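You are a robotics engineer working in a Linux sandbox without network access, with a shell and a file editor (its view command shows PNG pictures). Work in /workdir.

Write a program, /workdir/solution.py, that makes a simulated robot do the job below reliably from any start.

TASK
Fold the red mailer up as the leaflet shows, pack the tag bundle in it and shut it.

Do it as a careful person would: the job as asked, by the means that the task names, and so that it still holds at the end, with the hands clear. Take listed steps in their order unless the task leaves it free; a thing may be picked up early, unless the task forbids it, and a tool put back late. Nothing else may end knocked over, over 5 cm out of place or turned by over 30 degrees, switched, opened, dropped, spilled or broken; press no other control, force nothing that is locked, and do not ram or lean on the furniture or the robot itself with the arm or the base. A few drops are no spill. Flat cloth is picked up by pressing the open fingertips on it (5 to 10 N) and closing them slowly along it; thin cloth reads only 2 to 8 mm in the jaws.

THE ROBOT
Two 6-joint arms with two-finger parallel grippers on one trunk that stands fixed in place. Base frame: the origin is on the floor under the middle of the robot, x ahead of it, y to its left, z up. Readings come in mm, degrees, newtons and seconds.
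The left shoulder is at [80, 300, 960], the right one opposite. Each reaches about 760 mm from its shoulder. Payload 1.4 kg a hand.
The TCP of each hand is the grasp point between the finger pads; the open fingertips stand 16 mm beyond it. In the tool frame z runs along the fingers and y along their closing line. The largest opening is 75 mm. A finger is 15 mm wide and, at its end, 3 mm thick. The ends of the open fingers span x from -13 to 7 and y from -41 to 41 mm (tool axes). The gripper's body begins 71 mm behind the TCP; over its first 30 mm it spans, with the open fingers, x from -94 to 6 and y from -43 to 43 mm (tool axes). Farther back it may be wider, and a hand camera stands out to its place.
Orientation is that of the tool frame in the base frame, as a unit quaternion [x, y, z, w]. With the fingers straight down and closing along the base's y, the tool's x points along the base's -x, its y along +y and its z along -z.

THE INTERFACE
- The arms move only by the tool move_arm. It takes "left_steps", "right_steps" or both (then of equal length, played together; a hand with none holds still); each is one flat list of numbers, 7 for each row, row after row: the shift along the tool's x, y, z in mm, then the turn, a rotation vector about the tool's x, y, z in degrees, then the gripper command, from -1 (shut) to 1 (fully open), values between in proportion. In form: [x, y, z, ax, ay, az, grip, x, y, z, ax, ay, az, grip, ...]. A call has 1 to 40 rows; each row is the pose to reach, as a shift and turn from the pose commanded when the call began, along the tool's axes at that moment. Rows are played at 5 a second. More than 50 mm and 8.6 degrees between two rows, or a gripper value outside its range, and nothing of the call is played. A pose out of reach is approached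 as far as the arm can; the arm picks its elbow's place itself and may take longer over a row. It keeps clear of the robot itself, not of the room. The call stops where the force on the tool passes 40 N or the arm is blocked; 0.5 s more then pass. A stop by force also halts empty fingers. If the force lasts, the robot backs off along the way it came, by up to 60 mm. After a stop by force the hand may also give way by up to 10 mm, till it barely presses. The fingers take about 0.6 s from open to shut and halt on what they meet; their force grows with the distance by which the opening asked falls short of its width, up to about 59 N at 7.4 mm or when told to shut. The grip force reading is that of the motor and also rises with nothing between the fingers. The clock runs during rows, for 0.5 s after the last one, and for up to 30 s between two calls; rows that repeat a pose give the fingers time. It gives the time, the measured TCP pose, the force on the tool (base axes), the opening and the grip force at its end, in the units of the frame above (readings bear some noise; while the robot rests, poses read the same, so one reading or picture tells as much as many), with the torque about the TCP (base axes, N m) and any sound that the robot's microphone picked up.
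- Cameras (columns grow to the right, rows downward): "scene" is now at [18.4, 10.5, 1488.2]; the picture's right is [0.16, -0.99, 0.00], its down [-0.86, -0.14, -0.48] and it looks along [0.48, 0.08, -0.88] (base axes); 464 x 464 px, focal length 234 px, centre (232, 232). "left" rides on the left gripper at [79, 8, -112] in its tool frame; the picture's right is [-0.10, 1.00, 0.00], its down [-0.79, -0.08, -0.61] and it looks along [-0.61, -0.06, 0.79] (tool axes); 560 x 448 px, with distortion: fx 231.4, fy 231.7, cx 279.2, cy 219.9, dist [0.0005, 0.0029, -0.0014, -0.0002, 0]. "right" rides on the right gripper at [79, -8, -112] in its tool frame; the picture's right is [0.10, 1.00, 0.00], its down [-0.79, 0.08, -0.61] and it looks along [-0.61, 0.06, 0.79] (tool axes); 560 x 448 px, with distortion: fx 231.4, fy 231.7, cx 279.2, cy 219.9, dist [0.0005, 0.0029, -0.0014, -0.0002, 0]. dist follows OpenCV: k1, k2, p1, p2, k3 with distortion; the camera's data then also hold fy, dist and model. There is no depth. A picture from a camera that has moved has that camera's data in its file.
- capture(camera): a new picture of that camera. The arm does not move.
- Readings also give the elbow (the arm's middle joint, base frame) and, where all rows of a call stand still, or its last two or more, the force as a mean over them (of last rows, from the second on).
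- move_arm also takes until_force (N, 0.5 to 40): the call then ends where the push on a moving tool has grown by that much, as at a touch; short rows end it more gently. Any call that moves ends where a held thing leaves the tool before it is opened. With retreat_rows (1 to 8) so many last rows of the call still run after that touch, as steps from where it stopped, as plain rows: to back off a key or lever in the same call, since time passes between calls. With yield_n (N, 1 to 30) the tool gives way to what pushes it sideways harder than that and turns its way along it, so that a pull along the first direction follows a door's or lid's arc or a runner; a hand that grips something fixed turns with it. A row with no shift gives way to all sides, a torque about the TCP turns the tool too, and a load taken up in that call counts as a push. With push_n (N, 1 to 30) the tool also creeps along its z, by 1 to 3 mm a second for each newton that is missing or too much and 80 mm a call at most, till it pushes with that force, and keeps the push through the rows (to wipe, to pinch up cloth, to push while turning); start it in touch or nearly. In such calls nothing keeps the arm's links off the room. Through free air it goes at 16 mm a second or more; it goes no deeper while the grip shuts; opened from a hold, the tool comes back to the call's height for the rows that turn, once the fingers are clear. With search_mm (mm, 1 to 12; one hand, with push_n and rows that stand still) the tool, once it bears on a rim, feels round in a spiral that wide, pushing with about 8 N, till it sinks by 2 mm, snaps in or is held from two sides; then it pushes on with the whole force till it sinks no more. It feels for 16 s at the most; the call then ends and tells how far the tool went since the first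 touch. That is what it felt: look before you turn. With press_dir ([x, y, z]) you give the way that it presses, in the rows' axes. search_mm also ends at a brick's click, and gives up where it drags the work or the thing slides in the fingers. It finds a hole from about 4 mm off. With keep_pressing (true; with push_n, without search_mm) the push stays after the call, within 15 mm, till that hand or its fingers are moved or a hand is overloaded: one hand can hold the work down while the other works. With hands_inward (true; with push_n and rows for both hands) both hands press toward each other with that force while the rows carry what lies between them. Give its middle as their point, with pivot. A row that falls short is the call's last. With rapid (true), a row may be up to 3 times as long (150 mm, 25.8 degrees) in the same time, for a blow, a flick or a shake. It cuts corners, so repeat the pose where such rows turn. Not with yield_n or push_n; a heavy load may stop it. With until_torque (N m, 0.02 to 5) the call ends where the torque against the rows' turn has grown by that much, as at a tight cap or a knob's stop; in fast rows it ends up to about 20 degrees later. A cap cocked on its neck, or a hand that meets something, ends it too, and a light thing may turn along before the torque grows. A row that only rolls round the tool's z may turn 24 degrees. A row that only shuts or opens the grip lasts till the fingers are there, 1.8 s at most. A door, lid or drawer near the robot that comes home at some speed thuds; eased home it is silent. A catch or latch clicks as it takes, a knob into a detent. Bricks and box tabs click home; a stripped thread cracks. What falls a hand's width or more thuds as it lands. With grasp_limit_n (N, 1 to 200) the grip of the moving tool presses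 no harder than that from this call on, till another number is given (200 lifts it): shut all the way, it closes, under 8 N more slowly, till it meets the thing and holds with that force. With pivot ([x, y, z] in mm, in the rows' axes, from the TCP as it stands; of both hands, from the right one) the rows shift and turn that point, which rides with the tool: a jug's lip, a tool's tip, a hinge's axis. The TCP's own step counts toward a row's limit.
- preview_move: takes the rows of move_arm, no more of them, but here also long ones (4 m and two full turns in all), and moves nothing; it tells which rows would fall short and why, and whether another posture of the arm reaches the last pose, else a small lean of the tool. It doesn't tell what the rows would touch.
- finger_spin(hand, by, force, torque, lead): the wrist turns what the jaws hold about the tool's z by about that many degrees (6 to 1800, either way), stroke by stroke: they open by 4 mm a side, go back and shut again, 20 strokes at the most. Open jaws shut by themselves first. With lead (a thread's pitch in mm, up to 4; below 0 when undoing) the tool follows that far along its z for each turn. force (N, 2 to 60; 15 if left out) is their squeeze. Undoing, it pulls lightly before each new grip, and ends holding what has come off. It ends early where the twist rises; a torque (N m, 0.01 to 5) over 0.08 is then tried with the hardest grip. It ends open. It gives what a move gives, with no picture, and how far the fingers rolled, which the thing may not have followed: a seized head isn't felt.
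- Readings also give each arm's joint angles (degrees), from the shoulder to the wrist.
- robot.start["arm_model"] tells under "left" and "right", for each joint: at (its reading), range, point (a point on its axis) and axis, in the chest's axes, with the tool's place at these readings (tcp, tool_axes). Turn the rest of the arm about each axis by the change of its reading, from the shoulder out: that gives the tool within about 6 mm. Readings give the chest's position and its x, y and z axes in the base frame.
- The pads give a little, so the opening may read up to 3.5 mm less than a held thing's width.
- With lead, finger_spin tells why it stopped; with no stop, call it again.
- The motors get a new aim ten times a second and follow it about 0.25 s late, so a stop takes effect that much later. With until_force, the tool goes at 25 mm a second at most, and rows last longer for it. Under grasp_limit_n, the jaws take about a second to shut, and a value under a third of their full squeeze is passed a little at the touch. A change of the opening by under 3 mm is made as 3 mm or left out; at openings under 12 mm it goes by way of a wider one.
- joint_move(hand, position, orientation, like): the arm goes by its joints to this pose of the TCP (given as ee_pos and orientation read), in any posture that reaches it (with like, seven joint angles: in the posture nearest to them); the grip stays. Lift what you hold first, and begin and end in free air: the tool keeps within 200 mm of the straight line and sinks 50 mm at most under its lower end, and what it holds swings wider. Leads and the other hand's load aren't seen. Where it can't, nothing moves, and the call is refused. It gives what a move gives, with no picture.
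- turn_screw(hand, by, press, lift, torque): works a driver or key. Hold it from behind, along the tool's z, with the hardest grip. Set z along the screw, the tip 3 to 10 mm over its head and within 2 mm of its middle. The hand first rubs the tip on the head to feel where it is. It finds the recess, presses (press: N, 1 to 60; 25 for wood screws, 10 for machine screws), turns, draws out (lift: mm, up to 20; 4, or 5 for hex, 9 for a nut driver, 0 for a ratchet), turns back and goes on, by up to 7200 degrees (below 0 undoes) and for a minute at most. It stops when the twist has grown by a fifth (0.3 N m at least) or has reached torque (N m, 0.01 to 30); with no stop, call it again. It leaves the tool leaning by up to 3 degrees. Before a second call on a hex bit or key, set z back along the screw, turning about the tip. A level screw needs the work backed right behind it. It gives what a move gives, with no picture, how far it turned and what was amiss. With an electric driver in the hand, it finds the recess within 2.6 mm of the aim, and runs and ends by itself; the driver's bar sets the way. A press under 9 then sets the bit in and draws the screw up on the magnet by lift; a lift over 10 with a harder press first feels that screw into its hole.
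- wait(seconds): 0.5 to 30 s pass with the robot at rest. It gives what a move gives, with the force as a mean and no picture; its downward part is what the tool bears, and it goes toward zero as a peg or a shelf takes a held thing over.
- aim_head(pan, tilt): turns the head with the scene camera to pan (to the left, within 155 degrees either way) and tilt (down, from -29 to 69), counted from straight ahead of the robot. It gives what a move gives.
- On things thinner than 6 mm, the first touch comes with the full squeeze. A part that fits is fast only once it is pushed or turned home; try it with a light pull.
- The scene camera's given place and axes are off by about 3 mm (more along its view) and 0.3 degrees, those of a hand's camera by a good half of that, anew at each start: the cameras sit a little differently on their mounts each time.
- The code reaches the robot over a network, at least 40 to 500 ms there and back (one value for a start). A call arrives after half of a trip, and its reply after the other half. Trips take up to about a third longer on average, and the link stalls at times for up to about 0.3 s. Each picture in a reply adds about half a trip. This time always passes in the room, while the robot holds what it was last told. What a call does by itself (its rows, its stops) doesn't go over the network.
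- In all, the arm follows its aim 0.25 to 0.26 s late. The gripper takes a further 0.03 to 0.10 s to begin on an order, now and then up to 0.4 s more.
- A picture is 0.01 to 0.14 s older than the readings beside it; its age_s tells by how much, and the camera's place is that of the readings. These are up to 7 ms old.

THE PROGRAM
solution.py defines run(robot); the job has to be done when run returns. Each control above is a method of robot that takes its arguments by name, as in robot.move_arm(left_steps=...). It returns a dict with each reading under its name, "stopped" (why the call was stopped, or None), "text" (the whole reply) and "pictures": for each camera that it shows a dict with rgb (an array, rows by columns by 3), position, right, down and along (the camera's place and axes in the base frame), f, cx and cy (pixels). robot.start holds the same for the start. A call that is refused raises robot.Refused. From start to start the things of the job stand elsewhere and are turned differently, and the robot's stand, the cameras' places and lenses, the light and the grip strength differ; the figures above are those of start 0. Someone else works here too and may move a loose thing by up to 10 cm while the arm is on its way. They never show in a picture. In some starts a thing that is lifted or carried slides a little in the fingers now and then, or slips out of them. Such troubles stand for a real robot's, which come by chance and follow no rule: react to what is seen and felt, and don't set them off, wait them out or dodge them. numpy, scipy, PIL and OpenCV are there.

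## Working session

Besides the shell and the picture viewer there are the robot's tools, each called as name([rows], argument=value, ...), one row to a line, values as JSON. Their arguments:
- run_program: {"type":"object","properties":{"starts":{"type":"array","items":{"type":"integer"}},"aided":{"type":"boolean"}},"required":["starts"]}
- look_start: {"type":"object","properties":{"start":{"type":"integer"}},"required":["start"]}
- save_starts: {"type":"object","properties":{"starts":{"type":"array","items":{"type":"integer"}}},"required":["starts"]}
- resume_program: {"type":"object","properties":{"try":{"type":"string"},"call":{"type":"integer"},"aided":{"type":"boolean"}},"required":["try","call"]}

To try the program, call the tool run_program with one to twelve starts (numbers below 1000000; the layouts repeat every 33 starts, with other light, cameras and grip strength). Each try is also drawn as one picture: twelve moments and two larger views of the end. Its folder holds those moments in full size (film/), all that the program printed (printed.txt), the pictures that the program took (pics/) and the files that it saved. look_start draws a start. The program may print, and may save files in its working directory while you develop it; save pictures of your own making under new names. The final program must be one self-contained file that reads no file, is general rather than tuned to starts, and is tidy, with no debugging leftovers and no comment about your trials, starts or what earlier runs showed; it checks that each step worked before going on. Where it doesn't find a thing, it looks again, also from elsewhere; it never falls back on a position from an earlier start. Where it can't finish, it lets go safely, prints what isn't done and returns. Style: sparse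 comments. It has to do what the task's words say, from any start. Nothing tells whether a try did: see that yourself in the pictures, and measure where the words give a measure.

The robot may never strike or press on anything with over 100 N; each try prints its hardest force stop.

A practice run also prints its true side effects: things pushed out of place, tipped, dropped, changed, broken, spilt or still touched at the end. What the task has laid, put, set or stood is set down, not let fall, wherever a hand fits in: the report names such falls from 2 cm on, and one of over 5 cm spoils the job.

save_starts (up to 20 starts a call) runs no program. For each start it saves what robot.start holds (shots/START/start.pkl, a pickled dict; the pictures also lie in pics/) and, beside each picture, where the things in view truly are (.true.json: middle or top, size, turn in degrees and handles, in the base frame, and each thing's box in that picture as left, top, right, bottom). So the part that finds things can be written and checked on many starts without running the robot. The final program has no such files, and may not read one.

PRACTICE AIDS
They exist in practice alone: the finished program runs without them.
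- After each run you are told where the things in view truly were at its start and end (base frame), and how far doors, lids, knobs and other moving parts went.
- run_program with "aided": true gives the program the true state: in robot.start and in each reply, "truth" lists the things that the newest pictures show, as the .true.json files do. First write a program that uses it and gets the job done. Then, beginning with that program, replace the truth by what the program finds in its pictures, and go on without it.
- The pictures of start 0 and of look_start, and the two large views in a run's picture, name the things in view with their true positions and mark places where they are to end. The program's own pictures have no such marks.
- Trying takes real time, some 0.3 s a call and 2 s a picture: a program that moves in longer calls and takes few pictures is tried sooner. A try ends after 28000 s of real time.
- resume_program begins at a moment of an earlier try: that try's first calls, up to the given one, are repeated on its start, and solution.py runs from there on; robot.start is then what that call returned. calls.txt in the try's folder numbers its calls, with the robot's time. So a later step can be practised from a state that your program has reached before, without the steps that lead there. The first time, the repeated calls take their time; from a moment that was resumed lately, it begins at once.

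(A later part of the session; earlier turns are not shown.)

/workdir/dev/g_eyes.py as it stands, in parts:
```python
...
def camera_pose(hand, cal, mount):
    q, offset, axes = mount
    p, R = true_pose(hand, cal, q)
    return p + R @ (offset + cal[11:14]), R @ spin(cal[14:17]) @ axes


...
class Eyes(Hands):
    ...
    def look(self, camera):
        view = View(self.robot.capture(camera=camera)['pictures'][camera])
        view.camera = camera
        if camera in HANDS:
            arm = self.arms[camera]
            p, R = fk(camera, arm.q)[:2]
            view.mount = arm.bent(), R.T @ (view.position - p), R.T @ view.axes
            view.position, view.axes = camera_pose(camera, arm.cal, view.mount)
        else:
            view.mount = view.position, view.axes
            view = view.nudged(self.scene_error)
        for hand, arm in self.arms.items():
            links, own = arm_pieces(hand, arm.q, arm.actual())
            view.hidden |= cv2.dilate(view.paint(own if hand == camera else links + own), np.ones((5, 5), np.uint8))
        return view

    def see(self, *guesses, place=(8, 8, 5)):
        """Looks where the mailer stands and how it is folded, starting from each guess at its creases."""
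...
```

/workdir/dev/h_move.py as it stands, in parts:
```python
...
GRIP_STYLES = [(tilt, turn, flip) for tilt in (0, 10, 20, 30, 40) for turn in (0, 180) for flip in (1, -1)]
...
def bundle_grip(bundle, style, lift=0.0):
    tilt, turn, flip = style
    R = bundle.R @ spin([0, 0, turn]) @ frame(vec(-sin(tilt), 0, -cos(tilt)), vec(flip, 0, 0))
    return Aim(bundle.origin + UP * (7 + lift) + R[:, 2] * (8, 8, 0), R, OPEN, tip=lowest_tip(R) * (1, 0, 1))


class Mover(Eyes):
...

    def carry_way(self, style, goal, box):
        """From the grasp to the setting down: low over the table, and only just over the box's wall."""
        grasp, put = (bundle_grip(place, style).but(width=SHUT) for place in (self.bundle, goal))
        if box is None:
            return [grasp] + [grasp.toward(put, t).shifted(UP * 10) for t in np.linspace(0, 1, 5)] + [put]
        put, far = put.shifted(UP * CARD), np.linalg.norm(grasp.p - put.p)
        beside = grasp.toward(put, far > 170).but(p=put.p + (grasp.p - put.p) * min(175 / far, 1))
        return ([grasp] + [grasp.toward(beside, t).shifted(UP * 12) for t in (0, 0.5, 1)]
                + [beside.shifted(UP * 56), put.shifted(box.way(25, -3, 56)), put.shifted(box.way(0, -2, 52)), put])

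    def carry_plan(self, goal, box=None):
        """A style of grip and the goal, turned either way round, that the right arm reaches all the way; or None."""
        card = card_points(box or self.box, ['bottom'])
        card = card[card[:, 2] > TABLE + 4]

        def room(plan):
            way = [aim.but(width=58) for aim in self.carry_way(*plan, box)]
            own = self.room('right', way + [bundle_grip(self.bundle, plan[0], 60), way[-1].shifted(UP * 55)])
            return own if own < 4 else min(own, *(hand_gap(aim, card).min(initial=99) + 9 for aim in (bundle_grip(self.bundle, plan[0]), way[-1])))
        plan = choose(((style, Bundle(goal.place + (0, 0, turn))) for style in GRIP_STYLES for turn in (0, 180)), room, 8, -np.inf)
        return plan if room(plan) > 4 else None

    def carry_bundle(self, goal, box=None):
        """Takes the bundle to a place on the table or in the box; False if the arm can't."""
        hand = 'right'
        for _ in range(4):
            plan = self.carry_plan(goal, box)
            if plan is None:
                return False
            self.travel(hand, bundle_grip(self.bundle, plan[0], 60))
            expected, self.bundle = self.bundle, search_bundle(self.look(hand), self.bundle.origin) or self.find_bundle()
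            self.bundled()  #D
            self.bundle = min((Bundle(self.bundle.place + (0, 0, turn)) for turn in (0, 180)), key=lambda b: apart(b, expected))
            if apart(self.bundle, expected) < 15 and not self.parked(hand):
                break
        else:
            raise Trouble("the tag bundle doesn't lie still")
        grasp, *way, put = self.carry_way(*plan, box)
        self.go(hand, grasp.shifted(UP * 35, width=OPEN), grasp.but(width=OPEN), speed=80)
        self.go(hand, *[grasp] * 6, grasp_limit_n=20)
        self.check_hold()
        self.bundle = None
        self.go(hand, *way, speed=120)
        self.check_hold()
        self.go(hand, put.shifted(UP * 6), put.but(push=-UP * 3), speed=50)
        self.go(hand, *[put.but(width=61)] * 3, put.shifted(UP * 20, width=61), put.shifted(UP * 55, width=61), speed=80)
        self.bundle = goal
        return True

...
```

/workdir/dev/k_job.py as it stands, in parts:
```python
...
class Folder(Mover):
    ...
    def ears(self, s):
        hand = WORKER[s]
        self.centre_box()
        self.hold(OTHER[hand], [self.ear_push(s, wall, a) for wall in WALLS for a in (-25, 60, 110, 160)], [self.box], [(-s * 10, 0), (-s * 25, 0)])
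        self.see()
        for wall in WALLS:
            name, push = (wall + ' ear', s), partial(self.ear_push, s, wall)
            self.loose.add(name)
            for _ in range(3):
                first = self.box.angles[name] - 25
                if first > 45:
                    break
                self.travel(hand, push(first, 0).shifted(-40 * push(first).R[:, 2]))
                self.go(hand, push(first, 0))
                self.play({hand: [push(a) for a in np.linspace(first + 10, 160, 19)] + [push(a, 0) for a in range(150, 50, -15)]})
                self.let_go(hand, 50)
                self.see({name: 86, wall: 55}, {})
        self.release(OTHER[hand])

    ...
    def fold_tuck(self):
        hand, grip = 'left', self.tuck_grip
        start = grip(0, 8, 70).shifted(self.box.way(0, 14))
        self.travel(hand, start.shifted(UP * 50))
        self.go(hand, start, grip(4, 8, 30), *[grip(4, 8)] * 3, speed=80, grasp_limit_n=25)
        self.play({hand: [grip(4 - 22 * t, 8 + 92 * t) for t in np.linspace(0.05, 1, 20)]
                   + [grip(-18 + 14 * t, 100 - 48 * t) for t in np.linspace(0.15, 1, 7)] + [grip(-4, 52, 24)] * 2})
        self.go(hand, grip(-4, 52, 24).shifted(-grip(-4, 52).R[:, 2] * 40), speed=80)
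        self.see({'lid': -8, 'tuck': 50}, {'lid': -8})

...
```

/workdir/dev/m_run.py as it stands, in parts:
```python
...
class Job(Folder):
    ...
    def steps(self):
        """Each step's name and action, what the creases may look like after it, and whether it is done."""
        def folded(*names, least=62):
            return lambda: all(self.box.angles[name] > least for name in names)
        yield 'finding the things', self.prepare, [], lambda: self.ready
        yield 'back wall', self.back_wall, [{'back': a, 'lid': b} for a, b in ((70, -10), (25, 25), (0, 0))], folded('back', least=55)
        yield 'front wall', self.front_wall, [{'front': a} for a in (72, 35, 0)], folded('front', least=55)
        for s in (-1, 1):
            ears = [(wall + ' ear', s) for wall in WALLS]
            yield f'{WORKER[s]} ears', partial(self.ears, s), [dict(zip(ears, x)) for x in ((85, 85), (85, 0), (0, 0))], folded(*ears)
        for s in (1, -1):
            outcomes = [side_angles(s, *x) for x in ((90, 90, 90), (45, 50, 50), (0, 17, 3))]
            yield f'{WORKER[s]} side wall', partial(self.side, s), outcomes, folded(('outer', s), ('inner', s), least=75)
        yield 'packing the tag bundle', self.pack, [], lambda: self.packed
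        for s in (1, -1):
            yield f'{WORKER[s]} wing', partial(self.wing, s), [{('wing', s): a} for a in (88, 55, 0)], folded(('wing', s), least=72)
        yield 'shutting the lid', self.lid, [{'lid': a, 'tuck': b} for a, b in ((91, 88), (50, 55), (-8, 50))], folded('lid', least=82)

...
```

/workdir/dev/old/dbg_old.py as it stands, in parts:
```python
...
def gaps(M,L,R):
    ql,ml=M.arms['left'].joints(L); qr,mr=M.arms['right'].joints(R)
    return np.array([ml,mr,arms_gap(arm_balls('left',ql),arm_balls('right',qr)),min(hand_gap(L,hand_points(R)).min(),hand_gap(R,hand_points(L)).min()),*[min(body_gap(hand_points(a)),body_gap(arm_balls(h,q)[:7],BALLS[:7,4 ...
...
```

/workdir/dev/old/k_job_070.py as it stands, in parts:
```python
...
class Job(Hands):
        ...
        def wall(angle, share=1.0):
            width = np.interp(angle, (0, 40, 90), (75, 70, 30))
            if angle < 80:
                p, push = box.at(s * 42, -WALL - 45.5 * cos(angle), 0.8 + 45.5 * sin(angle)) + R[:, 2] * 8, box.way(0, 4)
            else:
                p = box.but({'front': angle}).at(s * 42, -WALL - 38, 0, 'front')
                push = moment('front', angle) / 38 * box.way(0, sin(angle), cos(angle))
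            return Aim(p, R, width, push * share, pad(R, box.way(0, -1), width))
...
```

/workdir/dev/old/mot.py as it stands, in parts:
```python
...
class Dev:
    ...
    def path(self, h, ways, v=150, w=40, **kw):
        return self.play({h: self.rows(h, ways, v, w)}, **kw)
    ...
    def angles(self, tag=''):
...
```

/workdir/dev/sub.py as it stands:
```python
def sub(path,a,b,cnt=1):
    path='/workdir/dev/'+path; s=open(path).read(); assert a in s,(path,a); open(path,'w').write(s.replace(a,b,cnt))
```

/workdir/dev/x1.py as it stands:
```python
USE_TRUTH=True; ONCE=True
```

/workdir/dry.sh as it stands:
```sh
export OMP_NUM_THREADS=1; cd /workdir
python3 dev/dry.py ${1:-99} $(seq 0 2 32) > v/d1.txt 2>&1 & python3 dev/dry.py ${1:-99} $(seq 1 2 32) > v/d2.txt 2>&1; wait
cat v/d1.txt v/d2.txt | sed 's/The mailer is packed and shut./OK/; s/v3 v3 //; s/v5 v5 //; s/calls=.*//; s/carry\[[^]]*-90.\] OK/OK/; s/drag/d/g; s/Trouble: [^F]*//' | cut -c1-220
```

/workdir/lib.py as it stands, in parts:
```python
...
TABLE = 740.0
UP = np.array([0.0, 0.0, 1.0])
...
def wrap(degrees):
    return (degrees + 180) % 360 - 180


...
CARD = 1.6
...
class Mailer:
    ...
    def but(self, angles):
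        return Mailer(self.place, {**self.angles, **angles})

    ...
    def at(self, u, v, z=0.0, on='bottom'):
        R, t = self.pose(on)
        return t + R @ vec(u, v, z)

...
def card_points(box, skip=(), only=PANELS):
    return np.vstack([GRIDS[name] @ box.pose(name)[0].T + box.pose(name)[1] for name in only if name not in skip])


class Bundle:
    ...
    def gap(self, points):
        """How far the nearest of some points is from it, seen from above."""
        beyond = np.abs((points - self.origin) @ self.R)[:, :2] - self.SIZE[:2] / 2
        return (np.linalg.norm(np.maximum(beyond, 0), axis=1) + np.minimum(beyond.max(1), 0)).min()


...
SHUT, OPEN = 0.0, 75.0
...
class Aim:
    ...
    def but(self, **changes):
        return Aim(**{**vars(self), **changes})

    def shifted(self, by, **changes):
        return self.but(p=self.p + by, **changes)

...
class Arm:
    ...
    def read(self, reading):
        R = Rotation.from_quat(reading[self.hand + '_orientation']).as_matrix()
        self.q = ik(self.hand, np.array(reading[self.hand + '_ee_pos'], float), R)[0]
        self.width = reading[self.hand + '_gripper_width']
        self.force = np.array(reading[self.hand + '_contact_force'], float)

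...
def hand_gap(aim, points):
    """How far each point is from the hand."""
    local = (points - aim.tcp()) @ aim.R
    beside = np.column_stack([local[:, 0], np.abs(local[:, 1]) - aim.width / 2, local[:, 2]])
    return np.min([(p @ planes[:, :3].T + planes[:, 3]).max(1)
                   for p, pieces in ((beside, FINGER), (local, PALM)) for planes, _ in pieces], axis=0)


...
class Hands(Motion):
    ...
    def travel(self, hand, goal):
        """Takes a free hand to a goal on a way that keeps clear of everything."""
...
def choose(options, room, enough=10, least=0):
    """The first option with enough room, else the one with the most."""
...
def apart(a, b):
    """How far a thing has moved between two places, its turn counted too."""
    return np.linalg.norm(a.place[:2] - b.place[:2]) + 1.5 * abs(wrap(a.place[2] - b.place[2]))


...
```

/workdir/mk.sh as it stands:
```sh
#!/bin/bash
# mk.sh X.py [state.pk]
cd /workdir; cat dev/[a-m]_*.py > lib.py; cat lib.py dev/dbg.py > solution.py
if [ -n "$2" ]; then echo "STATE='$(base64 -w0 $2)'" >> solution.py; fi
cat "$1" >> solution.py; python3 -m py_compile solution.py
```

run_program(starts=[11], aided=true)

```text
start 11: the program ran to its end; ended at 370 s after 216 calls; force stops 0; side effects: tag mailer left front ear is still touched; tag mailer left back ear is still touched; picture: runs/073_start11/film.png
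truly, at the start (base frame, mm): red mailer middle [410.0, -9.0, 741.0], turned -77.0 degrees; tag bundle middle [531.0, -178.0, 751.0], turned 91.0 degrees; red mailer inside top [414.0, -8.0, 742.0], turned -77.0 degrees; red mailer left front ear middle [323.0, 72.0, 741.0], turned to -0.0 degrees (shut 90.0, open 0.0); red mailer left wall top middle [382.0, 118.0, 741.0], turned to -0.0 degrees (shut 90.0, open 0.0); red mailer left outer wall middle [388.0, 93.0, 741.0], turned to -0.0 degrees (shut 90.0, open 0.0); red mailer left inner wall middle [376.0, 143.0, 741.0], turned to 0.0 degrees (shut 90.0, open 0.0); red mailer front wall middle [343.0, -24.0, 741.0], turned to 0.0 degrees (shut 90.0, open 0.0); red mailer left back ear middle [455.0, 101.0, 741.0], turned to 0.0 degrees (shut 90.0, open 0.0); red mailer back wall middle [478.0, 6.0, 741.0], turned to -0.0 degrees (shut 90.0, open 0.0); red mailer left lid wing middle [527.0, 109.0, 741.0], turned to 0.0 degrees (shut 90.0, open 0.0); red mailer right front ear middle [365.0, -119.0, 741.0], turned to -0.0 degrees (shut 90.0, open 0.0); red mailer lid middle [545.0, 21.0, 741.0], turned to -0.0 degrees (shut 90.0, open 0.0); red mailer right outer wall middle [433.0, -111.0, 741.0], turned to -0.0 degrees (shut 90.0, open 0.0); red mailer right back ear middle [498.0, -90.0, 741.0], turned to 0.0 degrees (shut 90.0, open 0.0); red mailer right wall top middle [439.0, -136.0, 741.0], turned to -0.0 degrees (shut 90.0, open 0.0)
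truly, at the end (base frame, mm): red mailer middle [413.0, 68.0, 741.0], turned -90.0 degrees; tag bundle middle [503.0, -149.0, 751.0], turned 93.0 degrees; red mailer inside top [417.0, 68.0, 742.0], turned -90.0 degrees; red mailer left front ear middle [387.0, 151.0, 762.0], turned to 78.7 degrees (shut 90.0, open 0.0); red mailer left back ear middle [440.0, 152.0, 763.0], turned to 75.4 degrees (shut 90.0, open 0.0); red mailer left outer wall middle [413.0, 173.0, 741.0], turned to 0.1 degrees (shut 90.0, open 0.0); red mailer left lid wing middle [470.0, 158.0, 833.0], turned to 0.2 degrees (shut 90.0, open 0.0); red mailer right front ear middle [388.0, -11.0, 762.0], turned to 87.6 degrees (shut 90.0, open 0.0); red mailer left wall top middle [413.0, 199.0, 741.0], turned to 0.0 degrees (shut 90.0, open 0.0); red mailer front wall middle [368.0, 68.0, 764.0], turned to 92.4 degrees (shut 90.0, open 0.0); red mailer back wall middle [459.0, 69.0, 765.0], turned to 90.4 degrees (shut 90.0, open 0.0); red mailer left inner wall middle [413.0, 224.0, 741.0], turned to 0.0 degrees (shut 90.0, open 0.0); red mailer right back ear middle [440.0, -14.0, 763.0], turned to 78.9 degrees (shut 90.0, open 0.0); red mailer lid middle [470.0, 69.0, 832.0], turned to -14.6 degrees (shut 90.0, open 0.0); red mailer right lid wing middle [471.0, -21.0, 833.0], turned to 0.2 degrees (shut 90.0, open 0.0); red mailer right inner wall middle [414.0, -62.0, 770.0], turned to 2.1 degrees (shut 90.0, open 0.0)
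truly, parts that move: red mailer left front ear turns from 90 (shut) to 0 (open) degrees: -0 at the start, -0.4 to 82 on the way, 78.7 at the end; red mailer left wall top turns from 90 (shut) to 0 (open) degrees: -0 at the start, -0 to -0 on the way, 0 at the end; red mailer left outer wall turns from 90 (shut) to 0 (open) degrees: -0 at the start, -0 to 3.6 on the way, 0.1 at the end; red mailer left inner wall turns from 90 (shut) to 0 (open) degrees: 0 at the start, 0 to 0 on the way, 0 at the end; red mailer front wall turns from 90 (shut) to 0 (open) degrees: 0 at the start, 0 to 92.4 on the way, 92.4 at the end; red mailer left back ear turns from 90 (shut) to 0 (open) degrees: 0 at the start, -6.1 to 78.5 on the way, 75.4 at the end; red mailer back wall turns from 90 (shut) to 0 (open) degrees: -0 at the start, -0 to 141 on the way, 90.4 at the end; red mailer left lid wing turns from 90 (shut) to 0 (open) degrees: 0 at the start, 0 to 0.2 on the way, 0.2 at the end
```

```bash
cd /workdir && ./o | sed -n '/^== 1/,$p' | cut -c1-170
```

```text
== 1 back wall call 69 t=130 cpu=9
 72 hold sr [383. 115.  -1.] e[-0.2 -1.1 -0.1] 0.96/397 back=-0 lid=0
 76 back_wall sr [385. 120.  -1.] e[0.9 2.8 0.1] 0.96/374 back=2 lid=-1
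 87 lift_lid slr [383. 119.  -1.] e[-0.6  1.1 -0.1] 0.91/342 back=38 lid=49
 91 pinch_lid slr [384. 120.  -1.] e[-0.3  2.2  0. ] 0.89/364 back=40 lid=48
95    back_wall l at[-4.7  6.5 31.8] err[-4.7 -3.4  0.7] push[ 0.6 -4.8 -8.1] F[ 5.1 -6.6 -5.3] w1.4
        [387. 112.  -1.] back=141 lid=-46
 99 back_wall slr [384. 119.  -1.] e[0.1 2.  0. ] 0.94/379 back=84 lid=-2
 105 drag_by_lid sl [341.  96. -89.] e[-0.4 -0.6 -0.3] 0.70/277 back=85 lid=-3
 109 hold slr [341.  97. -90.] e[-0.1 -0.8 -0.4] 0.75/411 back=84 lid=-2
 116 attempt s [341.  97. -89.] e[-0.1 -0.7 -0.4] 0.91/292 back=67? lid=-8?
== 2 front wall call 116 t=205 cpu=11
 119 hold sr [342.  97. -89.] e[ 0.4 -0.6 -0.1] 0.93/456 front=0 back=67 lid=-9
 123 front_wall sr [341. 100. -89.] e[0.2 2.4 0.1] 0.86/372 front=0 back=67 lid=-9
 130 front_wall slr [351. 100. -95.] e[ 1.5  1.  -0.3] 0.87/394 front=68 back=67 lid=-11
 138 attempt s [409.  74. -90.] e[ 0.1 -0.6  0. ] 0.90/320 front=76? back=66? lid=-10?
== 3 left ears call 138 t=249 cpu=13
 141 hold sr [409.  75. -90.] e[ 0.3 -0.2 -0.2] 0.91/491 front=77/67 back=65 lid=-10
   FIXED front=67
 145 ears sr [409.  77. -90.] e[ 0.3  1.8 -0. ] 0.89/447 front=66 back=65 lid=-9
 152 ears slr [410.  76. -90.] e[ 0.3  1.4 -0. ] 0.88/493 front=56 back=66 lid=-9 Lfe=78
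 159 ears slr [409.  76. -90.] e[0.1 1.2 0. ] 0.88/551 front=56 back=54 lid=-10 Lfe=79 Lbe=77
 163 attempt s [410.  75. -90.] e[ 0.7 -0.4  0. ] 0.87/279 front=57? back=55? lid=-11? Lfe=86/79 Lbe=78
== 4 right ears call 163 t=290 cpu=14
 166 hold sl [410.  73. -89.] e[ 0.2 -2.5  0.4] 0.67/344 front=56 back=59/55 lid=-19/-11 Lfe=86/79 Lbe=75
 170 ears sl [410.  73. -90.] e[ 0.8 -2.3 -0. ] 0.85/399 front=57 back=54 lid=-11 Lfe=79 Lbe=77
 177 ears slr [411.  74. -90.] e[ 1.2 -1.7 -0.2] 0.81/469 front=55 back=54 lid=-11 Lfe=79 Lbe=77 Rfe=80
 184 ears slr [411.  74. -90.] e[ 1.1 -1.8 -0.2] 0.83/524 front=56 back=52 lid=-10 Lfe=79 Lbe=77 Rfe=80 Rbe=79
 188 attempt s [411.  75. -90.] e[ 0.8 -0.4  0.1] 0.87/292 front=57? back=53? lid=-12? Lfe=81 Lbe=77 Rfe=85? Rbe=80?
== 5 right side wall call 188 t=330 cpu=16
 191 steady sl [411.  75. -90.] e[ 0.8 -0.1 -0.1] 0.88/368 front=55 back=53 lid=-12 Lfe=84/79 Lbe=78 Ro=-0? Rt=1? Ri=1? Rfe=79 Rbe=79
 195 steady sl [412.  74. -89.] e[ 1.  -1.5  0.1] 0.85/342 front=93 back=91 lid=-15 Lfe=84/80 Lbe=78 Ro=-0 Rt=0? Ri=2? Rfe=70/79 Rbe=74/79
   FIXED Rfe=79
 202 lift_side slr [411.  74. -90.] e[ 0.9 -1.  -0.1] 0.86/472 front=93 back=90 lid=-15? Lfe=84/79 Lbe=84/76 Ro=1 Rt=17 Ri=3 Rfe=74/79 Rbe=75
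207    roll_side r at[ 61.  -10.6  19. ] err[ 0.5 -4.6 -2.1] push[ 1.2  0.6 -4.8] F[-6.8  3.4 -1.4] w42.5
        [413.  69. -90.] front=92 back=90 Lfe=80 Lbe=77 Ro=-1 Rt=122 Ri=10 Rfe=79 Rbe=79
211    lock_side r at[76.  -7.1 22.8] err[ 0.8 -1.1  0.3] push[ 0.6  0.2 -1.4] F[-1.9  1.7 -2.5] w4.0
        [413.  68. -90.] front=92 back=90 Lfe=79 Lbe=76 Ro=-1 Rt=144 Ri=9 Rfe=87 Rbe=87
214    lock_side r at[76.5 -7.  21.1] err[ 1.3 -1.  10.6] push[  2.3   3.9 -14.5] F[  1.3   2.9 -13.6] w4.7
        [413.  68. -90.] front=92 back=90 Lfe=79 Lbe=75 Rt=144 Ri=9 Rfe=88 Rbe=88
Trouble: a side wall's tab didn't click
    216 side:1626 < attempt:1777 [ 37.3 223.4 143.8 133.   79.7 119.4  31.2  18.7 209.6]

== end call 216 t=370 cpu=17
```

```bash
cd /workdir && python3 - <<'E'
import sys; sys.path.insert(0,'dev')
from sub import sub
sub('g_eyes.py',"""            view.position, view.axes = camera_pose(camera, arm.cal, view.mount)
""","""            view.position, view.axes = camera_pose(camera, arm.cal, view.mount)
            view.doubt = np.multiply(view.doubt, 1 + np.linalg.norm(arm.aim.push) / 3)
""")
sub('k_job.py',"""            for _ in range(3):
                first = self.box.angles[name] - 25
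                if first > 45:
                    break
""","""            for dwell in (10, 25, 40):
                first = self.box.angles[name] - 25
                if first > 60:
                    break
""")
sub('k_job.py',"""[push(a) for a in np.linspace(first + 10, 160, 19)] + [push(a, 0) for a in range(150, 50, -15)]})""",
"""[push(a) for a in np.arange(first + 10, 162, 9)] + [push(162)] * dwell + [push(a, 0) for a in range(150, 60, -14)]})""")
sub('k_job.py',"self.see({name: 86, wall: 55}, {})","self.see({name: 88, wall: 55}, {})")
sub('m_run.py',"((85, 85), (85, 0), (0, 0))], folded(*ears)","((88, 88), (88, 0), (0, 0))], folded(*ears)")
E
./mk.sh dev/x1.py runs/073_start11/state3.pk
```

```text
(no output)
```

resume_program(try="073_start11", call=138, aided=true)

```text
start 11: the program ran to its end; ended at 462 s after 125 calls; force stops 0; side effects: none; picture: runs/074_start11/film.png
truly, at the start (base frame, mm): red mailer middle [410.0, -9.0, 741.0], turned -77.0 degrees; tag bundle middle [531.0, -178.0, 751.0], turned 91.0 degrees; red mailer inside top [414.0, -8.0, 742.0], turned -77.0 degrees; red mailer left front ear middle [323.0, 72.0, 741.0], turned to -0.0 degrees (shut 90.0, open 0.0); red mailer left wall top middle [382.0, 118.0, 741.0], turned to -0.0 degrees (shut 90.0, open 0.0); red mailer left outer wall middle [388.0, 93.0, 741.0], turned to -0.0 degrees (shut 90.0, open 0.0); red mailer left inner wall middle [376.0, 143.0, 741.0], turned to 0.0 degrees (shut 90.0, open 0.0); red mailer front wall middle [343.0, -24.0, 741.0], turned to 0.0 degrees (shut 90.0, open 0.0); red mailer left back ear middle [455.0, 101.0, 741.0], turned to 0.0 degrees (shut 90.0, open 0.0); red mailer back wall middle [478.0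, 6.0, 741.0], turned to -0.0 degrees (shut 90.0, open 0.0); red mailer left lid wing middle [527.0, 109.0, 741.0], turned to 0.0 degrees (shut 90.0, open 0.0); red mailer right front ear middle [365.0, -119.0, 741.0], turned to -0.0 degrees (shut 90.0, open 0.0); red mailer lid middle [545.0, 21.0, 741.0], turned to -0.0 degrees (shut 90.0, open 0.0); red mailer right outer wall middle [433.0, -111.0, 741.0], turned to -0.0 degrees (shut 90.0, open 0.0); red mailer right back ear middle [498.0, -90.0, 741.0], turned to 0.0 degrees (shut 90.0, open 0.0); red mailer right wall top middle [439.0, -136.0, 741.0], turned to -0.0 degrees (shut 90.0, open 0.0)
truly, at the end (base frame, mm): red mailer middle [317.0, 272.0, 784.0], turned -125.0 degrees; tag bundle middle [413.0, 72.0, 751.0], turned -90.0 degrees; red mailer left front ear middle [372.0, 330.0, 816.0], turned to 89.4 degrees (shut 90.0, open 0.0); red mailer front wall middle [323.0, 268.0, 835.0], turned to 90.4 degrees (shut 90.0, open 0.0); red mailer left outer wall middle [382.0, 325.0, 792.0], turned to 89.4 degrees (shut 90.0, open 0.0); red mailer left inner wall middle [380.0, 321.0, 792.0], turned to 91.7 degrees (shut 90.0, open 0.0); red mailer left wall top middle [399.0, 311.0, 799.0], turned to 87.4 degrees (shut 90.0, open 0.0); red mailer back wall middle [348.0, 251.0, 748.0], turned to 89.9 degrees (shut 90.0, open 0.0); red mailer right inner wall middle [293.0, 197.0, 792.0], turned to 85.3 degrees (shut 90.0, open 0.0); red mailer right outer wall middle [289.0, 193.0, 792.0], turned to 89.4 degrees (shut 90.0, open 0.0); red mailer right wall top middle [309.0, 182.0, 799.0], turned to 93.8 degrees (shut 90.0, open 0.0); red mailer left lid wing middle [455.0, 285.0, 759.0], turned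 to 0.2 degrees (shut 90.0, open 0.0); red mailer lid middle [403.0, 212.0, 759.0], turned to -14.4 degrees (shut 90.0, open 0.0); red mailer right lid wing middle [353.0, 138.0, 759.0], turned to 0.5 degrees (shut 90.0, open 0.0); red mailer tuck flap middle [456.0, 175.0, 764.0], turned to 0.6 degrees (shut 90.0, open 0.0)
truly, parts that move: red mailer left front ear turns from 90 (shut) to 0 (open) degrees: -0 at the start, -0.4 to 96.5 on the way, 89.4 at the end; red mailer left wall top turns from 90 (shut) to 0 (open) degrees: -0 at the start, -0 to 103.2 on the way, 87.4 at the end; red mailer left outer wall turns from 90 (shut) to 0 (open) degrees: -0 at the start, -0 to 90.5 on the way, 89.4 at the end; red mailer left inner wall turns from 90 (shut) to 0 (open) degrees: 0 at the start, 0 to 110.1 on the way, 91.7 at the end; red mailer front wall turns from 90 (shut) to 0 (open) degrees: 0 at the start, 0 to 91.3 on the way, 90.4 at the end; red mailer left back ear turns from 90 (shut) to 0 (open) degrees: 0 at the start, -6.1 to 92.6 on the way, 89.4 at the end; red mailer back wall turns from 90 (shut) to 0 (open) degrees: -0 at the start, -0 to 141 on the way, 89.9 at the end; red mailer left lid wing turns from 90 (shut) to 0 (open) degrees: 0 at the start, 0 to 0.2 on the way, 0.2 at the end
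```

```bash
cd /workdir && ./o | cut -c1-170
```

```text
runs/074_start11
== 3 left ears call 138 t=249 cpu=1
 141 hold sr [410.  75. -90.] e[ 0.5 -0.2 -0.2] 0.91/488 front=76/67 back=65 lid=-10
   FIXED front=67
 145 ears sr [410.  75. -90.] e[ 0.6  0.1 -0.1] 0.89/438 front=66 back=65 lid=-9
 152 ears slr [410.  76. -90.] e[0.7 0.7 0.1] 0.86/491 front=55 back=65 lid=-9 Lfe=90
 159 ears slr [410.  76. -90.] e[0.5 0.6 0.1] 0.86/551 front=55 back=51 lid=-10 Lfe=91 Lbe=89
 163 attempt s [410.  75. -90.] e[ 1.  -0.7  0.1] 0.86/281 front=56? back=51? lid=-10? Lfe=89 Lbe=89
== 4 right ears call 163 t=294 cpu=2
 166 hold sl [410.  74. -90.] e[ 0.8 -1.5 -0.1] 0.68/360 front=55 back=53 lid=-13 Lfe=89 Lbe=88
 170 ears sl [410.  75. -90.] e[ 0.7 -0.6 -0.2] 0.83/393 front=56 back=50 lid=-10 Lfe=91 Lbe=88
 177 ears slr [411.  75. -90.] e[ 1.3 -1.  -0.3] 0.80/460 front=55 back=50 lid=-9 Lfe=91 Lbe=88 Rfe=91
 184 ears slr [411.  77. -90.] e[ 1.6 -1.3 -0.3] 0.85/541 front=56 back=48 lid=-10 Lfe=91 Lbe=88 Rfe=91 Rbe=86
 188 attempt s [411.  76. -89.] e[ 0.4 -0.6 -0.1] 0.87/301 front=56? back=50? lid=-11? Lfe=92 Lbe=89 Rfe=92? Rbe=86?
== 5 right side wall call 188 t=338 cpu=4
 191 steady sl [411.  77. -89.] e[ 0.8 -0.3 -0.1] 0.89/383 front=55 back=50 lid=-11 Lfe=94 Lbe=89 Ro=0? Rt=2? Ri=-1? Rfe=90 Rbe=86
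 195 steady sl [411.  77. -90.] e[ 0.5  0.5 -0.2] 0.90/356 front=91 back=87 lid=-17 Lfe=94 Lbe=89 Ro=1 Rt=0? Ri=0? Rfe=102/90 Rbe=85
   FIXED Rfe=90
 202 lift_side slr [412.  76. -90.] e[ 1.4 -1.  -0.3] 0.89/479 front=92 back=86 lid=-14 Lfe=94 Lbe=101/92 Ro=-0 Rt=19 Ri=4 Rfe=102/90 Rbe=87
   FIXED Lbe=92 Rfe=90
207    roll_side r at[53.9 -9.8 18. ] err[-6.5 -3.8 -3. ] push[ 2.5  0.7 -3.7] F[-5.6  4.3 -2.2] w41.8
        [413.  72. -90.] front=91 back=86 lid=-14 Lfe=96 Lbe=92 Ro=90 Rt=103 Ri=44 Rfe=90 Rbe=90
211    lock_side r at[74.5 -7.  23.3] err[-0.7 -1.   0.8] push[ 0.7  0.6 -1.4] F[ 1.9 -0.3 -2.9] w12.6
        [413.  72. -89.] front=91 back=86 lid=-14 Lfe=96 Lbe=93 Ro=90 Rt=79 Ri=101 Rfe=90 Rbe=90
   ! 212 ['heard: click']
214    lock_side r at[76.3 -6.  19.7] err[1.1 0.  9.2] push[  1.9   2.4 -12.5] F[ 2.7  2.3 -9.6] w14.4
        [413.  72. -89.] front=91 back=86 lid=-14 Lfe=96 Lbe=93 Ro=90 Rt=89 Ri=92 Rfe=90 Rbe=90
 220 attempt s [411.  77. -89.] e[ 0.8 -0.6 -0.3] 0.94/333 lid=-14? Lfe=94 Lbe=90
== 6 left side wall call 220 t=387 cpu=5
 223 steady sr [411.  77. -89.] e[ 0.6 -0.7 -0.2] 0.91/396 lid=-14 Lo=1? Lt=1? Li=-1? Lfe=94 Lbe=91
 227 steady sr [411.  77. -89.] e[ 0.5 -0.3 -0.1] 0.90/347 lid=-14 Lo=0? Lt=6? Li=-4? Lfe=101/92 Lbe=89
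   FIXED Lfe=92
 234 lift_side slr [411.  78. -89.] e[0.7 0.8 0. ] 0.91/479 lid=-14? Lo=-1 Lt=22 Li=4 Lfe=101/92 Lbe=89
   FIXED Lfe=92
239    roll_side l at[-53.1  -7.8  18.8] err[ 7.3 -1.8 -2.3] push[-2.2  0.2 -3.5] F[ 1.9  2.2 -2.1] w41.8
        [413.  72. -89.] lid=-14 Lo=90 Lt=103 Li=42 Lfe=91 Lbe=90
243    lock_side l at[-73.7  -5.1  23.5] err[1.5 0.9 1. ] push[-0.4  0.5 -1.4] F[ 1.5  2.7 -3.7] w12.2
        [414.  72. -90.] lid=-14 Lo=90 Lt=70 Li=110 Lfe=90 Lbe=90
   ! 244 ['heard: click']
246    lock_side l at[-75.8  -3.6  19. ] err[-0.6  2.4  8.5] push[ -2.4   5.4 -18.4] F[ -1.9   3.5 -15. ] w15.1
        [414.  72. -90.] lid=-14 Lo=90 Lt=88 Li=92 Lfe=90 Lbe=90
 252 attempt s [411.  77. -90.] e[-0.  -0.5  0.1] 0.99/335 lid=-14?
== 7 packing the tag bundle call 252 t=433 cpu=6
   253 bundle [ 525.  -156.    91.5] 0.86 [-1.2  0.4  0.3] ([529.0, -162.0, 751.0], 0)
   255 bundle [ 527.  -157.    91.5] 0.94 [ 0.8 -0.6  0.3] ([529.0, -162.0, 751.0], 0)
 262 pack s [ 348.  254. -124.] e[-2.4  1.3  1. ] 0.42/141 lid=-21/-14 tilt71
   263 bundle [409.  76. -90.] 0.82 [-1.2 -1.6 -0.2] ([413.0, 72.0, 751.0], 0)
Trouble: the left arm doesn't reach
    263 play:623 < travel:825 < centre_box:1528 < pack:1743 < attempt:1778 [ -0.5 592.9 275.1 486.   81.8  80.3  82.8  35.  307.6]

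== end call 263 t=461 cpu=8
```

```bash
cd /workdir && python3 - <<'E'
import sys; sys.path.insert(0,'dev')
from sub import sub
s=open('dev/h_move.py').read()
i=s.index("    def carry_way("); j=s.index("    def carry_bundle(")
s=s[:i]+'''    def carry_way(self, style, goal, box):
        """From the grasp to the setting down: low over the table, and only just over the box's wall."""
        end = goal if box is None else Bundle((*box.at(165, -8)[:2], goal.place[2]))
        turn = wrap(end.place[2] - self.bundle.place[2])
        places = [Bundle(place) for place in np.linspace(self.bundle.place, (*end.place[:2], self.bundle.place[2] + turn), 7)]
        walls = card_points(self.box)
        walls = walls[np.abs(walls[:, 2] - TABLE - 25) < 18]
        low = 12 if not len(walls) or min(place.gap(walls) for place in places[1:]) > 6 else 56
        stops = [(self.bundle, 0)] + [(place, low) for place in places]
        if box is not None:
            stops += [(Bundle(goal.place + (*box.way(u, v)[:2], 0)), up) for u, v, up in ((155, -10, 58), (90, -8, 58), (25, -5, 57), (0, -2, 54))]
        return [bundle_grip(place, style, up).but(width=SHUT) for place, up in stops + [(goal, 0 if box is None else CARD)]]

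    def carry_plan(self, goal, box=None):
        """A style of grip and the goal, turned either way round, that the right arm reaches all the way; or None."""
        card = card_points(self.box, ['bottom'])
        card = card[card[:, 2] > TABLE + 4]

        def room(plan):
            ends = [bundle_grip(self.bundle, plan[0], 60), bundle_grip(plan[1], plan[0], 56)]
            if self.room('right', ends) < 4:
                return self.gaps.min()
            way = [bundle_grip(self.bundle, plan[0])] + [aim.but(width=58) for aim in self.carry_way(*plan, box)]
            return min(self.room('right', ends + way), *(hand_gap(aim, card).min(initial=99) + 3 for aim in way))
        plan = choose(((style, Bundle(goal.place + (0, 0, turn))) for style in GRIP_STYLES for turn in (0, 180)), room, 8, -np.inf)
        return plan if room(plan) > 4 else None

'''+s[j:]
open('dev/h_move.py','w').write(s)
sub('k_job.py',"""        self.travel(hand, start.shifted(UP * 50))
""","""        self.travel(hand, choose((start.shifted(UP * up) for up in (50, 40, 30)), lambda aim: self.room(hand, [aim]), 4))
""")
E
./mk.sh dev/x1.py runs/074_start11/state7.pk; (bash dry.sh > v/d3.txt &)
```

```text
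(no output)
```

resume_program(try="074_start11", call=252, aided=true)

```text
start 11: the program ran to its end; ended at 443 s after 5 calls; force stops 0; side effects: tag bundle is still touched; picture: runs/075_start11/film.png
truly, at the start (base frame, mm): red mailer middle [410.0, -9.0, 741.0], turned -77.0 degrees; tag bundle middle [531.0, -178.0, 751.0], turned 91.0 degrees; red mailer inside top [414.0, -8.0, 742.0], turned -77.0 degrees; red mailer left front ear middle [323.0, 72.0, 741.0], turned to -0.0 degrees (shut 90.0, open 0.0); red mailer left wall top middle [382.0, 118.0, 741.0], turned to -0.0 degrees (shut 90.0, open 0.0); red mailer left outer wall middle [388.0, 93.0, 741.0], turned to -0.0 degrees (shut 90.0, open 0.0); red mailer left inner wall middle [376.0, 143.0, 741.0], turned to 0.0 degrees (shut 90.0, open 0.0); red mailer front wall middle [343.0, -24.0, 741.0], turned to 0.0 degrees (shut 90.0, open 0.0); red mailer left back ear middle [455.0, 101.0, 741.0], turned to 0.0 degrees (shut 90.0, open 0.0); red mailer back wall middle [478.0, 6.0, 741.0], turned to -0.0 degrees (shut 90.0, open 0.0); red mailer left lid wing middle [527.0, 109.0, 741.0], turned to 0.0 degrees (shut 90.0, open 0.0); red mailer right front ear middle [365.0, -119.0, 741.0], turned to -0.0 degrees (shut 90.0, open 0.0); red mailer lid middle [545.0, 21.0, 741.0], turned to -0.0 degrees (shut 90.0, open 0.0); red mailer right outer wall middle [433.0, -111.0, 741.0], turned to -0.0 degrees (shut 90.0, open 0.0); red mailer right back ear middle [498.0, -90.0, 741.0], turned to 0.0 degrees (shut 90.0, open 0.0); red mailer right wall top middle [439.0, -136.0, 741.0], turned to -0.0 degrees (shut 90.0, open 0.0)
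truly, at the end (base frame, mm): red mailer middle [414.0, 72.0, 741.0], turned -90.0 degrees; tag bundle middle [528.0, -162.0, 752.0], turned 90.0 degrees; red mailer inside top [418.0, 72.0, 742.0], turned -90.0 degrees; red mailer right lid wing middle [473.0, -17.0, 833.0], turned to 0.2 degrees (shut 90.0, open 0.0); red mailer right wall top middle [414.0, -7.0, 788.0], turned to 93.8 degrees (shut 90.0, open 0.0); red mailer back wall middle [460.0, 72.0, 765.0], turned to 89.2 degrees (shut 90.0, open 0.0); red mailer lid middle [472.0, 72.0, 831.0], turned to -14.3 degrees (shut 90.0, open 0.0); red mailer tuck flap middle [489.0, 72.0, 894.0], turned to 1.2 degrees (shut 90.0, open 0.0); red mailer front wall middle [368.0, 72.0, 764.0], turned to 90.4 degrees (shut 90.0, open 0.0); red mailer left inner wall middle [414.0, 148.0, 765.0], turned to 91.7 degrees (shut 90.0, open 0.0); red mailer left wall top middle [414.0, 151.0, 788.0], turned to 87.4 degrees (shut 90.0, open 0.0); red mailer left outer wall middle [414.0, 153.0, 765.0], turned to 89.4 degrees (shut 90.0, open 0.0); red mailer left lid wing middle [472.0, 162.0, 833.0], turned to 0.2 degrees (shut 90.0, open 0.0); mailer leaflet middle [731.0, 136.0, 882.0], turned -93.0 degrees
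truly, parts that move: red mailer left front ear turns from 90 (shut) to 0 (open) degrees: -0 at the start, -0 to -0 on the way, -0 at the end; red mailer left wall top turns from 90 (shut) to 0 (open) degrees: -0 at the start, -0 to 103.2 on the way, 87.4 at the end; red mailer left outer wall turns from 90 (shut) to 0 (open) degrees: -0 at the start, -0 to 90.5 on the way, 89.4 at the end; red mailer left inner wall turns from 90 (shut) to 0 (open) degrees: 0 at the start, 0 to 110.1 on the way, 91.7 at the end; red mailer front wall turns from 90 (shut) to 0 (open) degrees: 0 at the start, 0 to 91.3 on the way, 90.4 at the end; red mailer left back ear turns from 90 (shut) to 0 (open) degrees: 0 at the start, -0.9 to 92.6 on the way, 89.4 at the end; red mailer back wall turns from 90 (shut) to 0 (open) degrees: -0 at the start, -0 to 89.2 on the way, 89.2 at the end; red mailer left lid wing turns from 90 (shut) to 0 (open) degrees: 0 at the start, 0 to 0.2 on the way, 0.2 at the end
```

```bash
cd /workdir && ./o | cut -c1-170; cat v/d3.txt | grep -v "^[0-9]* xe=[0-9]* \(carry[^d]*\)\?\(d2:[0-9]* \)*OK" | grep -v "front_wall r links"
```

```text
runs/075_start11
== 7 packing the tag bundle call 252 t=433 cpu=1
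   253 bundle [ 525.  -156.    91.5] 0.86 [-1.2  0.4  0.3] ([529.0, -162.0, 751.0], 0)
   255 bundle [ 527. -158.   90.] 0.94 [ 0.8 -1.6 -1.2] ([529.0, -162.0, 751.0], 0)
Trouble: the right arm doesn't reach
    257 play:623 < together:675 < go:665 < carry_bundle:1261 < pack:1754 < attempt:1783 [ 10.8 561.4 330.4 502.8 144.8 194.9  67.   24.9 102.1]

== end call 257 t=443 cpu=2
```

```bash
cd /workdir && python3 - <<'E'
import sys; sys.path.insert(0,'dev')
from sub import sub
sub('h_move.py',"""        plan = choose(((style, Bundle(goal.place + (0, 0, turn))) for style in GRIP_STYLES for turn in (0, 180)), room, 8, -np.inf)
""","""        turn = (goal.place[2] - self.bundle.place[2] + 90) % 180 - 90
        goals = [Bundle((*goal.place[:2], self.bundle.place[2] + t)) for t in (turn, turn - 180 * np.sign(turn)) if abs(t) < 140]
        plan = choose(((style, end) for style in GRIP_STYLES for end in goals), room, 8, -np.inf)
""")
sub('h_move.py',"if apart(self.bundle, expected) < 15 and","if apart(self.bundle, expected) < 9 and")
E
./mk.sh dev/x1.py runs/074_start11/state7.pk; cat v/d3.txt | grep -v "^[0-9]* xe=[0-9]* \(carry[^d]*\)\?\(d2:[0-9]* \)*OK" | grep -v "front_wall r links"
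```

```text
(no output)
```

resume_program(try="074_start11", call=252, aided=true)

```text
start 11: the program ran to its end; ended at 642 s after 90 calls; force stops 0; side effects: none; picture: runs/076_start11/film.png
truly, at the start (base frame, mm): red mailer middle [410.0, -9.0, 741.0], turned -77.0 degrees; tag bundle middle [531.0, -178.0, 751.0], turned 91.0 degrees; red mailer inside top [414.0, -8.0, 742.0], turned -77.0 degrees; red mailer left front ear middle [323.0, 72.0, 741.0], turned to -0.0 degrees (shut 90.0, open 0.0); red mailer left wall top middle [382.0, 118.0, 741.0], turned to -0.0 degrees (shut 90.0, open 0.0); red mailer left outer wall middle [388.0, 93.0, 741.0], turned to -0.0 degrees (shut 90.0, open 0.0); red mailer left inner wall middle [376.0, 143.0, 741.0], turned to 0.0 degrees (shut 90.0, open 0.0); red mailer front wall middle [343.0, -24.0, 741.0], turned to 0.0 degrees (shut 90.0, open 0.0); red mailer left back ear middle [455.0, 101.0, 741.0], turned to 0.0 degrees (shut 90.0, open 0.0); red mailer back wall middle [478.0, 6.0, 741.0], turned to -0.0 degrees (shut 90.0, open 0.0); red mailer left lid wing middle [527.0, 109.0, 741.0], turned to 0.0 degrees (shut 90.0, open 0.0); red mailer right front ear middle [365.0, -119.0, 741.0], turned to -0.0 degrees (shut 90.0, open 0.0); red mailer lid middle [545.0, 21.0, 741.0], turned to -0.0 degrees (shut 90.0, open 0.0); red mailer right outer wall middle [433.0, -111.0, 741.0], turned to -0.0 degrees (shut 90.0, open 0.0); red mailer right back ear middle [498.0, -90.0, 741.0], turned to 0.0 degrees (shut 90.0, open 0.0); red mailer right wall top middle [439.0, -136.0, 741.0], turned to -0.0 degrees (shut 90.0, open 0.0)
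truly, at the end (base frame, mm): red mailer middle [414.0, 72.0, 741.0], turned -90.0 degrees; tag bundle middle [441.0, -162.0, 751.0], turned 91.0 degrees; red mailer inside top [418.0, 72.0, 742.0], turned -90.0 degrees; red mailer right outer wall middle [414.0, -9.0, 765.0], turned to 89.4 degrees (shut 90.0, open 0.0); red mailer right lid wing middle [473.0, -17.0, 833.0], turned to 0.2 degrees (shut 90.0, open 0.0); red mailer front wall middle [368.0, 72.0, 764.0], turned to 90.4 degrees (shut 90.0, open 0.0); red mailer back wall middle [460.0, 72.0, 765.0], turned to 89.2 degrees (shut 90.0, open 0.0); red mailer lid middle [472.0, 72.0, 831.0], turned to -14.3 degrees (shut 90.0, open 0.0); red mailer tuck flap middle [489.0, 72.0, 894.0], turned to 1.2 degrees (shut 90.0, open 0.0); red mailer left inner wall middle [414.0, 148.0, 765.0], turned to 91.7 degrees (shut 90.0, open 0.0); red mailer left wall top middle [414.0, 151.0, 788.0], turned to 87.4 degrees (shut 90.0, open 0.0); red mailer left lid wing middle [472.0, 162.0, 833.0], turned to 0.2 degrees (shut 90.0, open 0.0); mailer leaflet middle [731.0, 136.0, 882.0], turned -93.0 degrees
truly, parts that move: red mailer left front ear turns from 90 (shut) to 0 (open) degrees: -0 at the start, -0 to 89.4 on the way, 89.4 at the end; red mailer left wall top turns from 90 (shut) to 0 (open) degrees: -0 at the start, -0 to 87.4 on the way, 87.4 at the end; red mailer left outer wall turns from 90 (shut) to 0 (open) degrees: -0 at the start, -0 to -0 on the way, -0 at the end; red mailer left inner wall turns from 90 (shut) to 0 (open) degrees: 0 at the start, 0 to 91.7 on the way, 91.7 at the end; red mailer front wall turns from 90 (shut) to 0 (open) degrees: 0 at the start, 0 to 90.4 on the way,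 90.4 at the end; red mailer left back ear turns from 90 (shut) to 0 (open) degrees: 0 at the start, 0 to 0 on the way, 0 at the end; red mailer back wall turns from 90 (shut) to 0 (open) degrees: -0 at the start, -0 to 89.2 on the way, 89.2 at the end; red mailer left lid wing turns from 90 (shut) to 0 (open) degrees: 0 at the start, 0 to 0.2 on the way, 0.2 at the end
```

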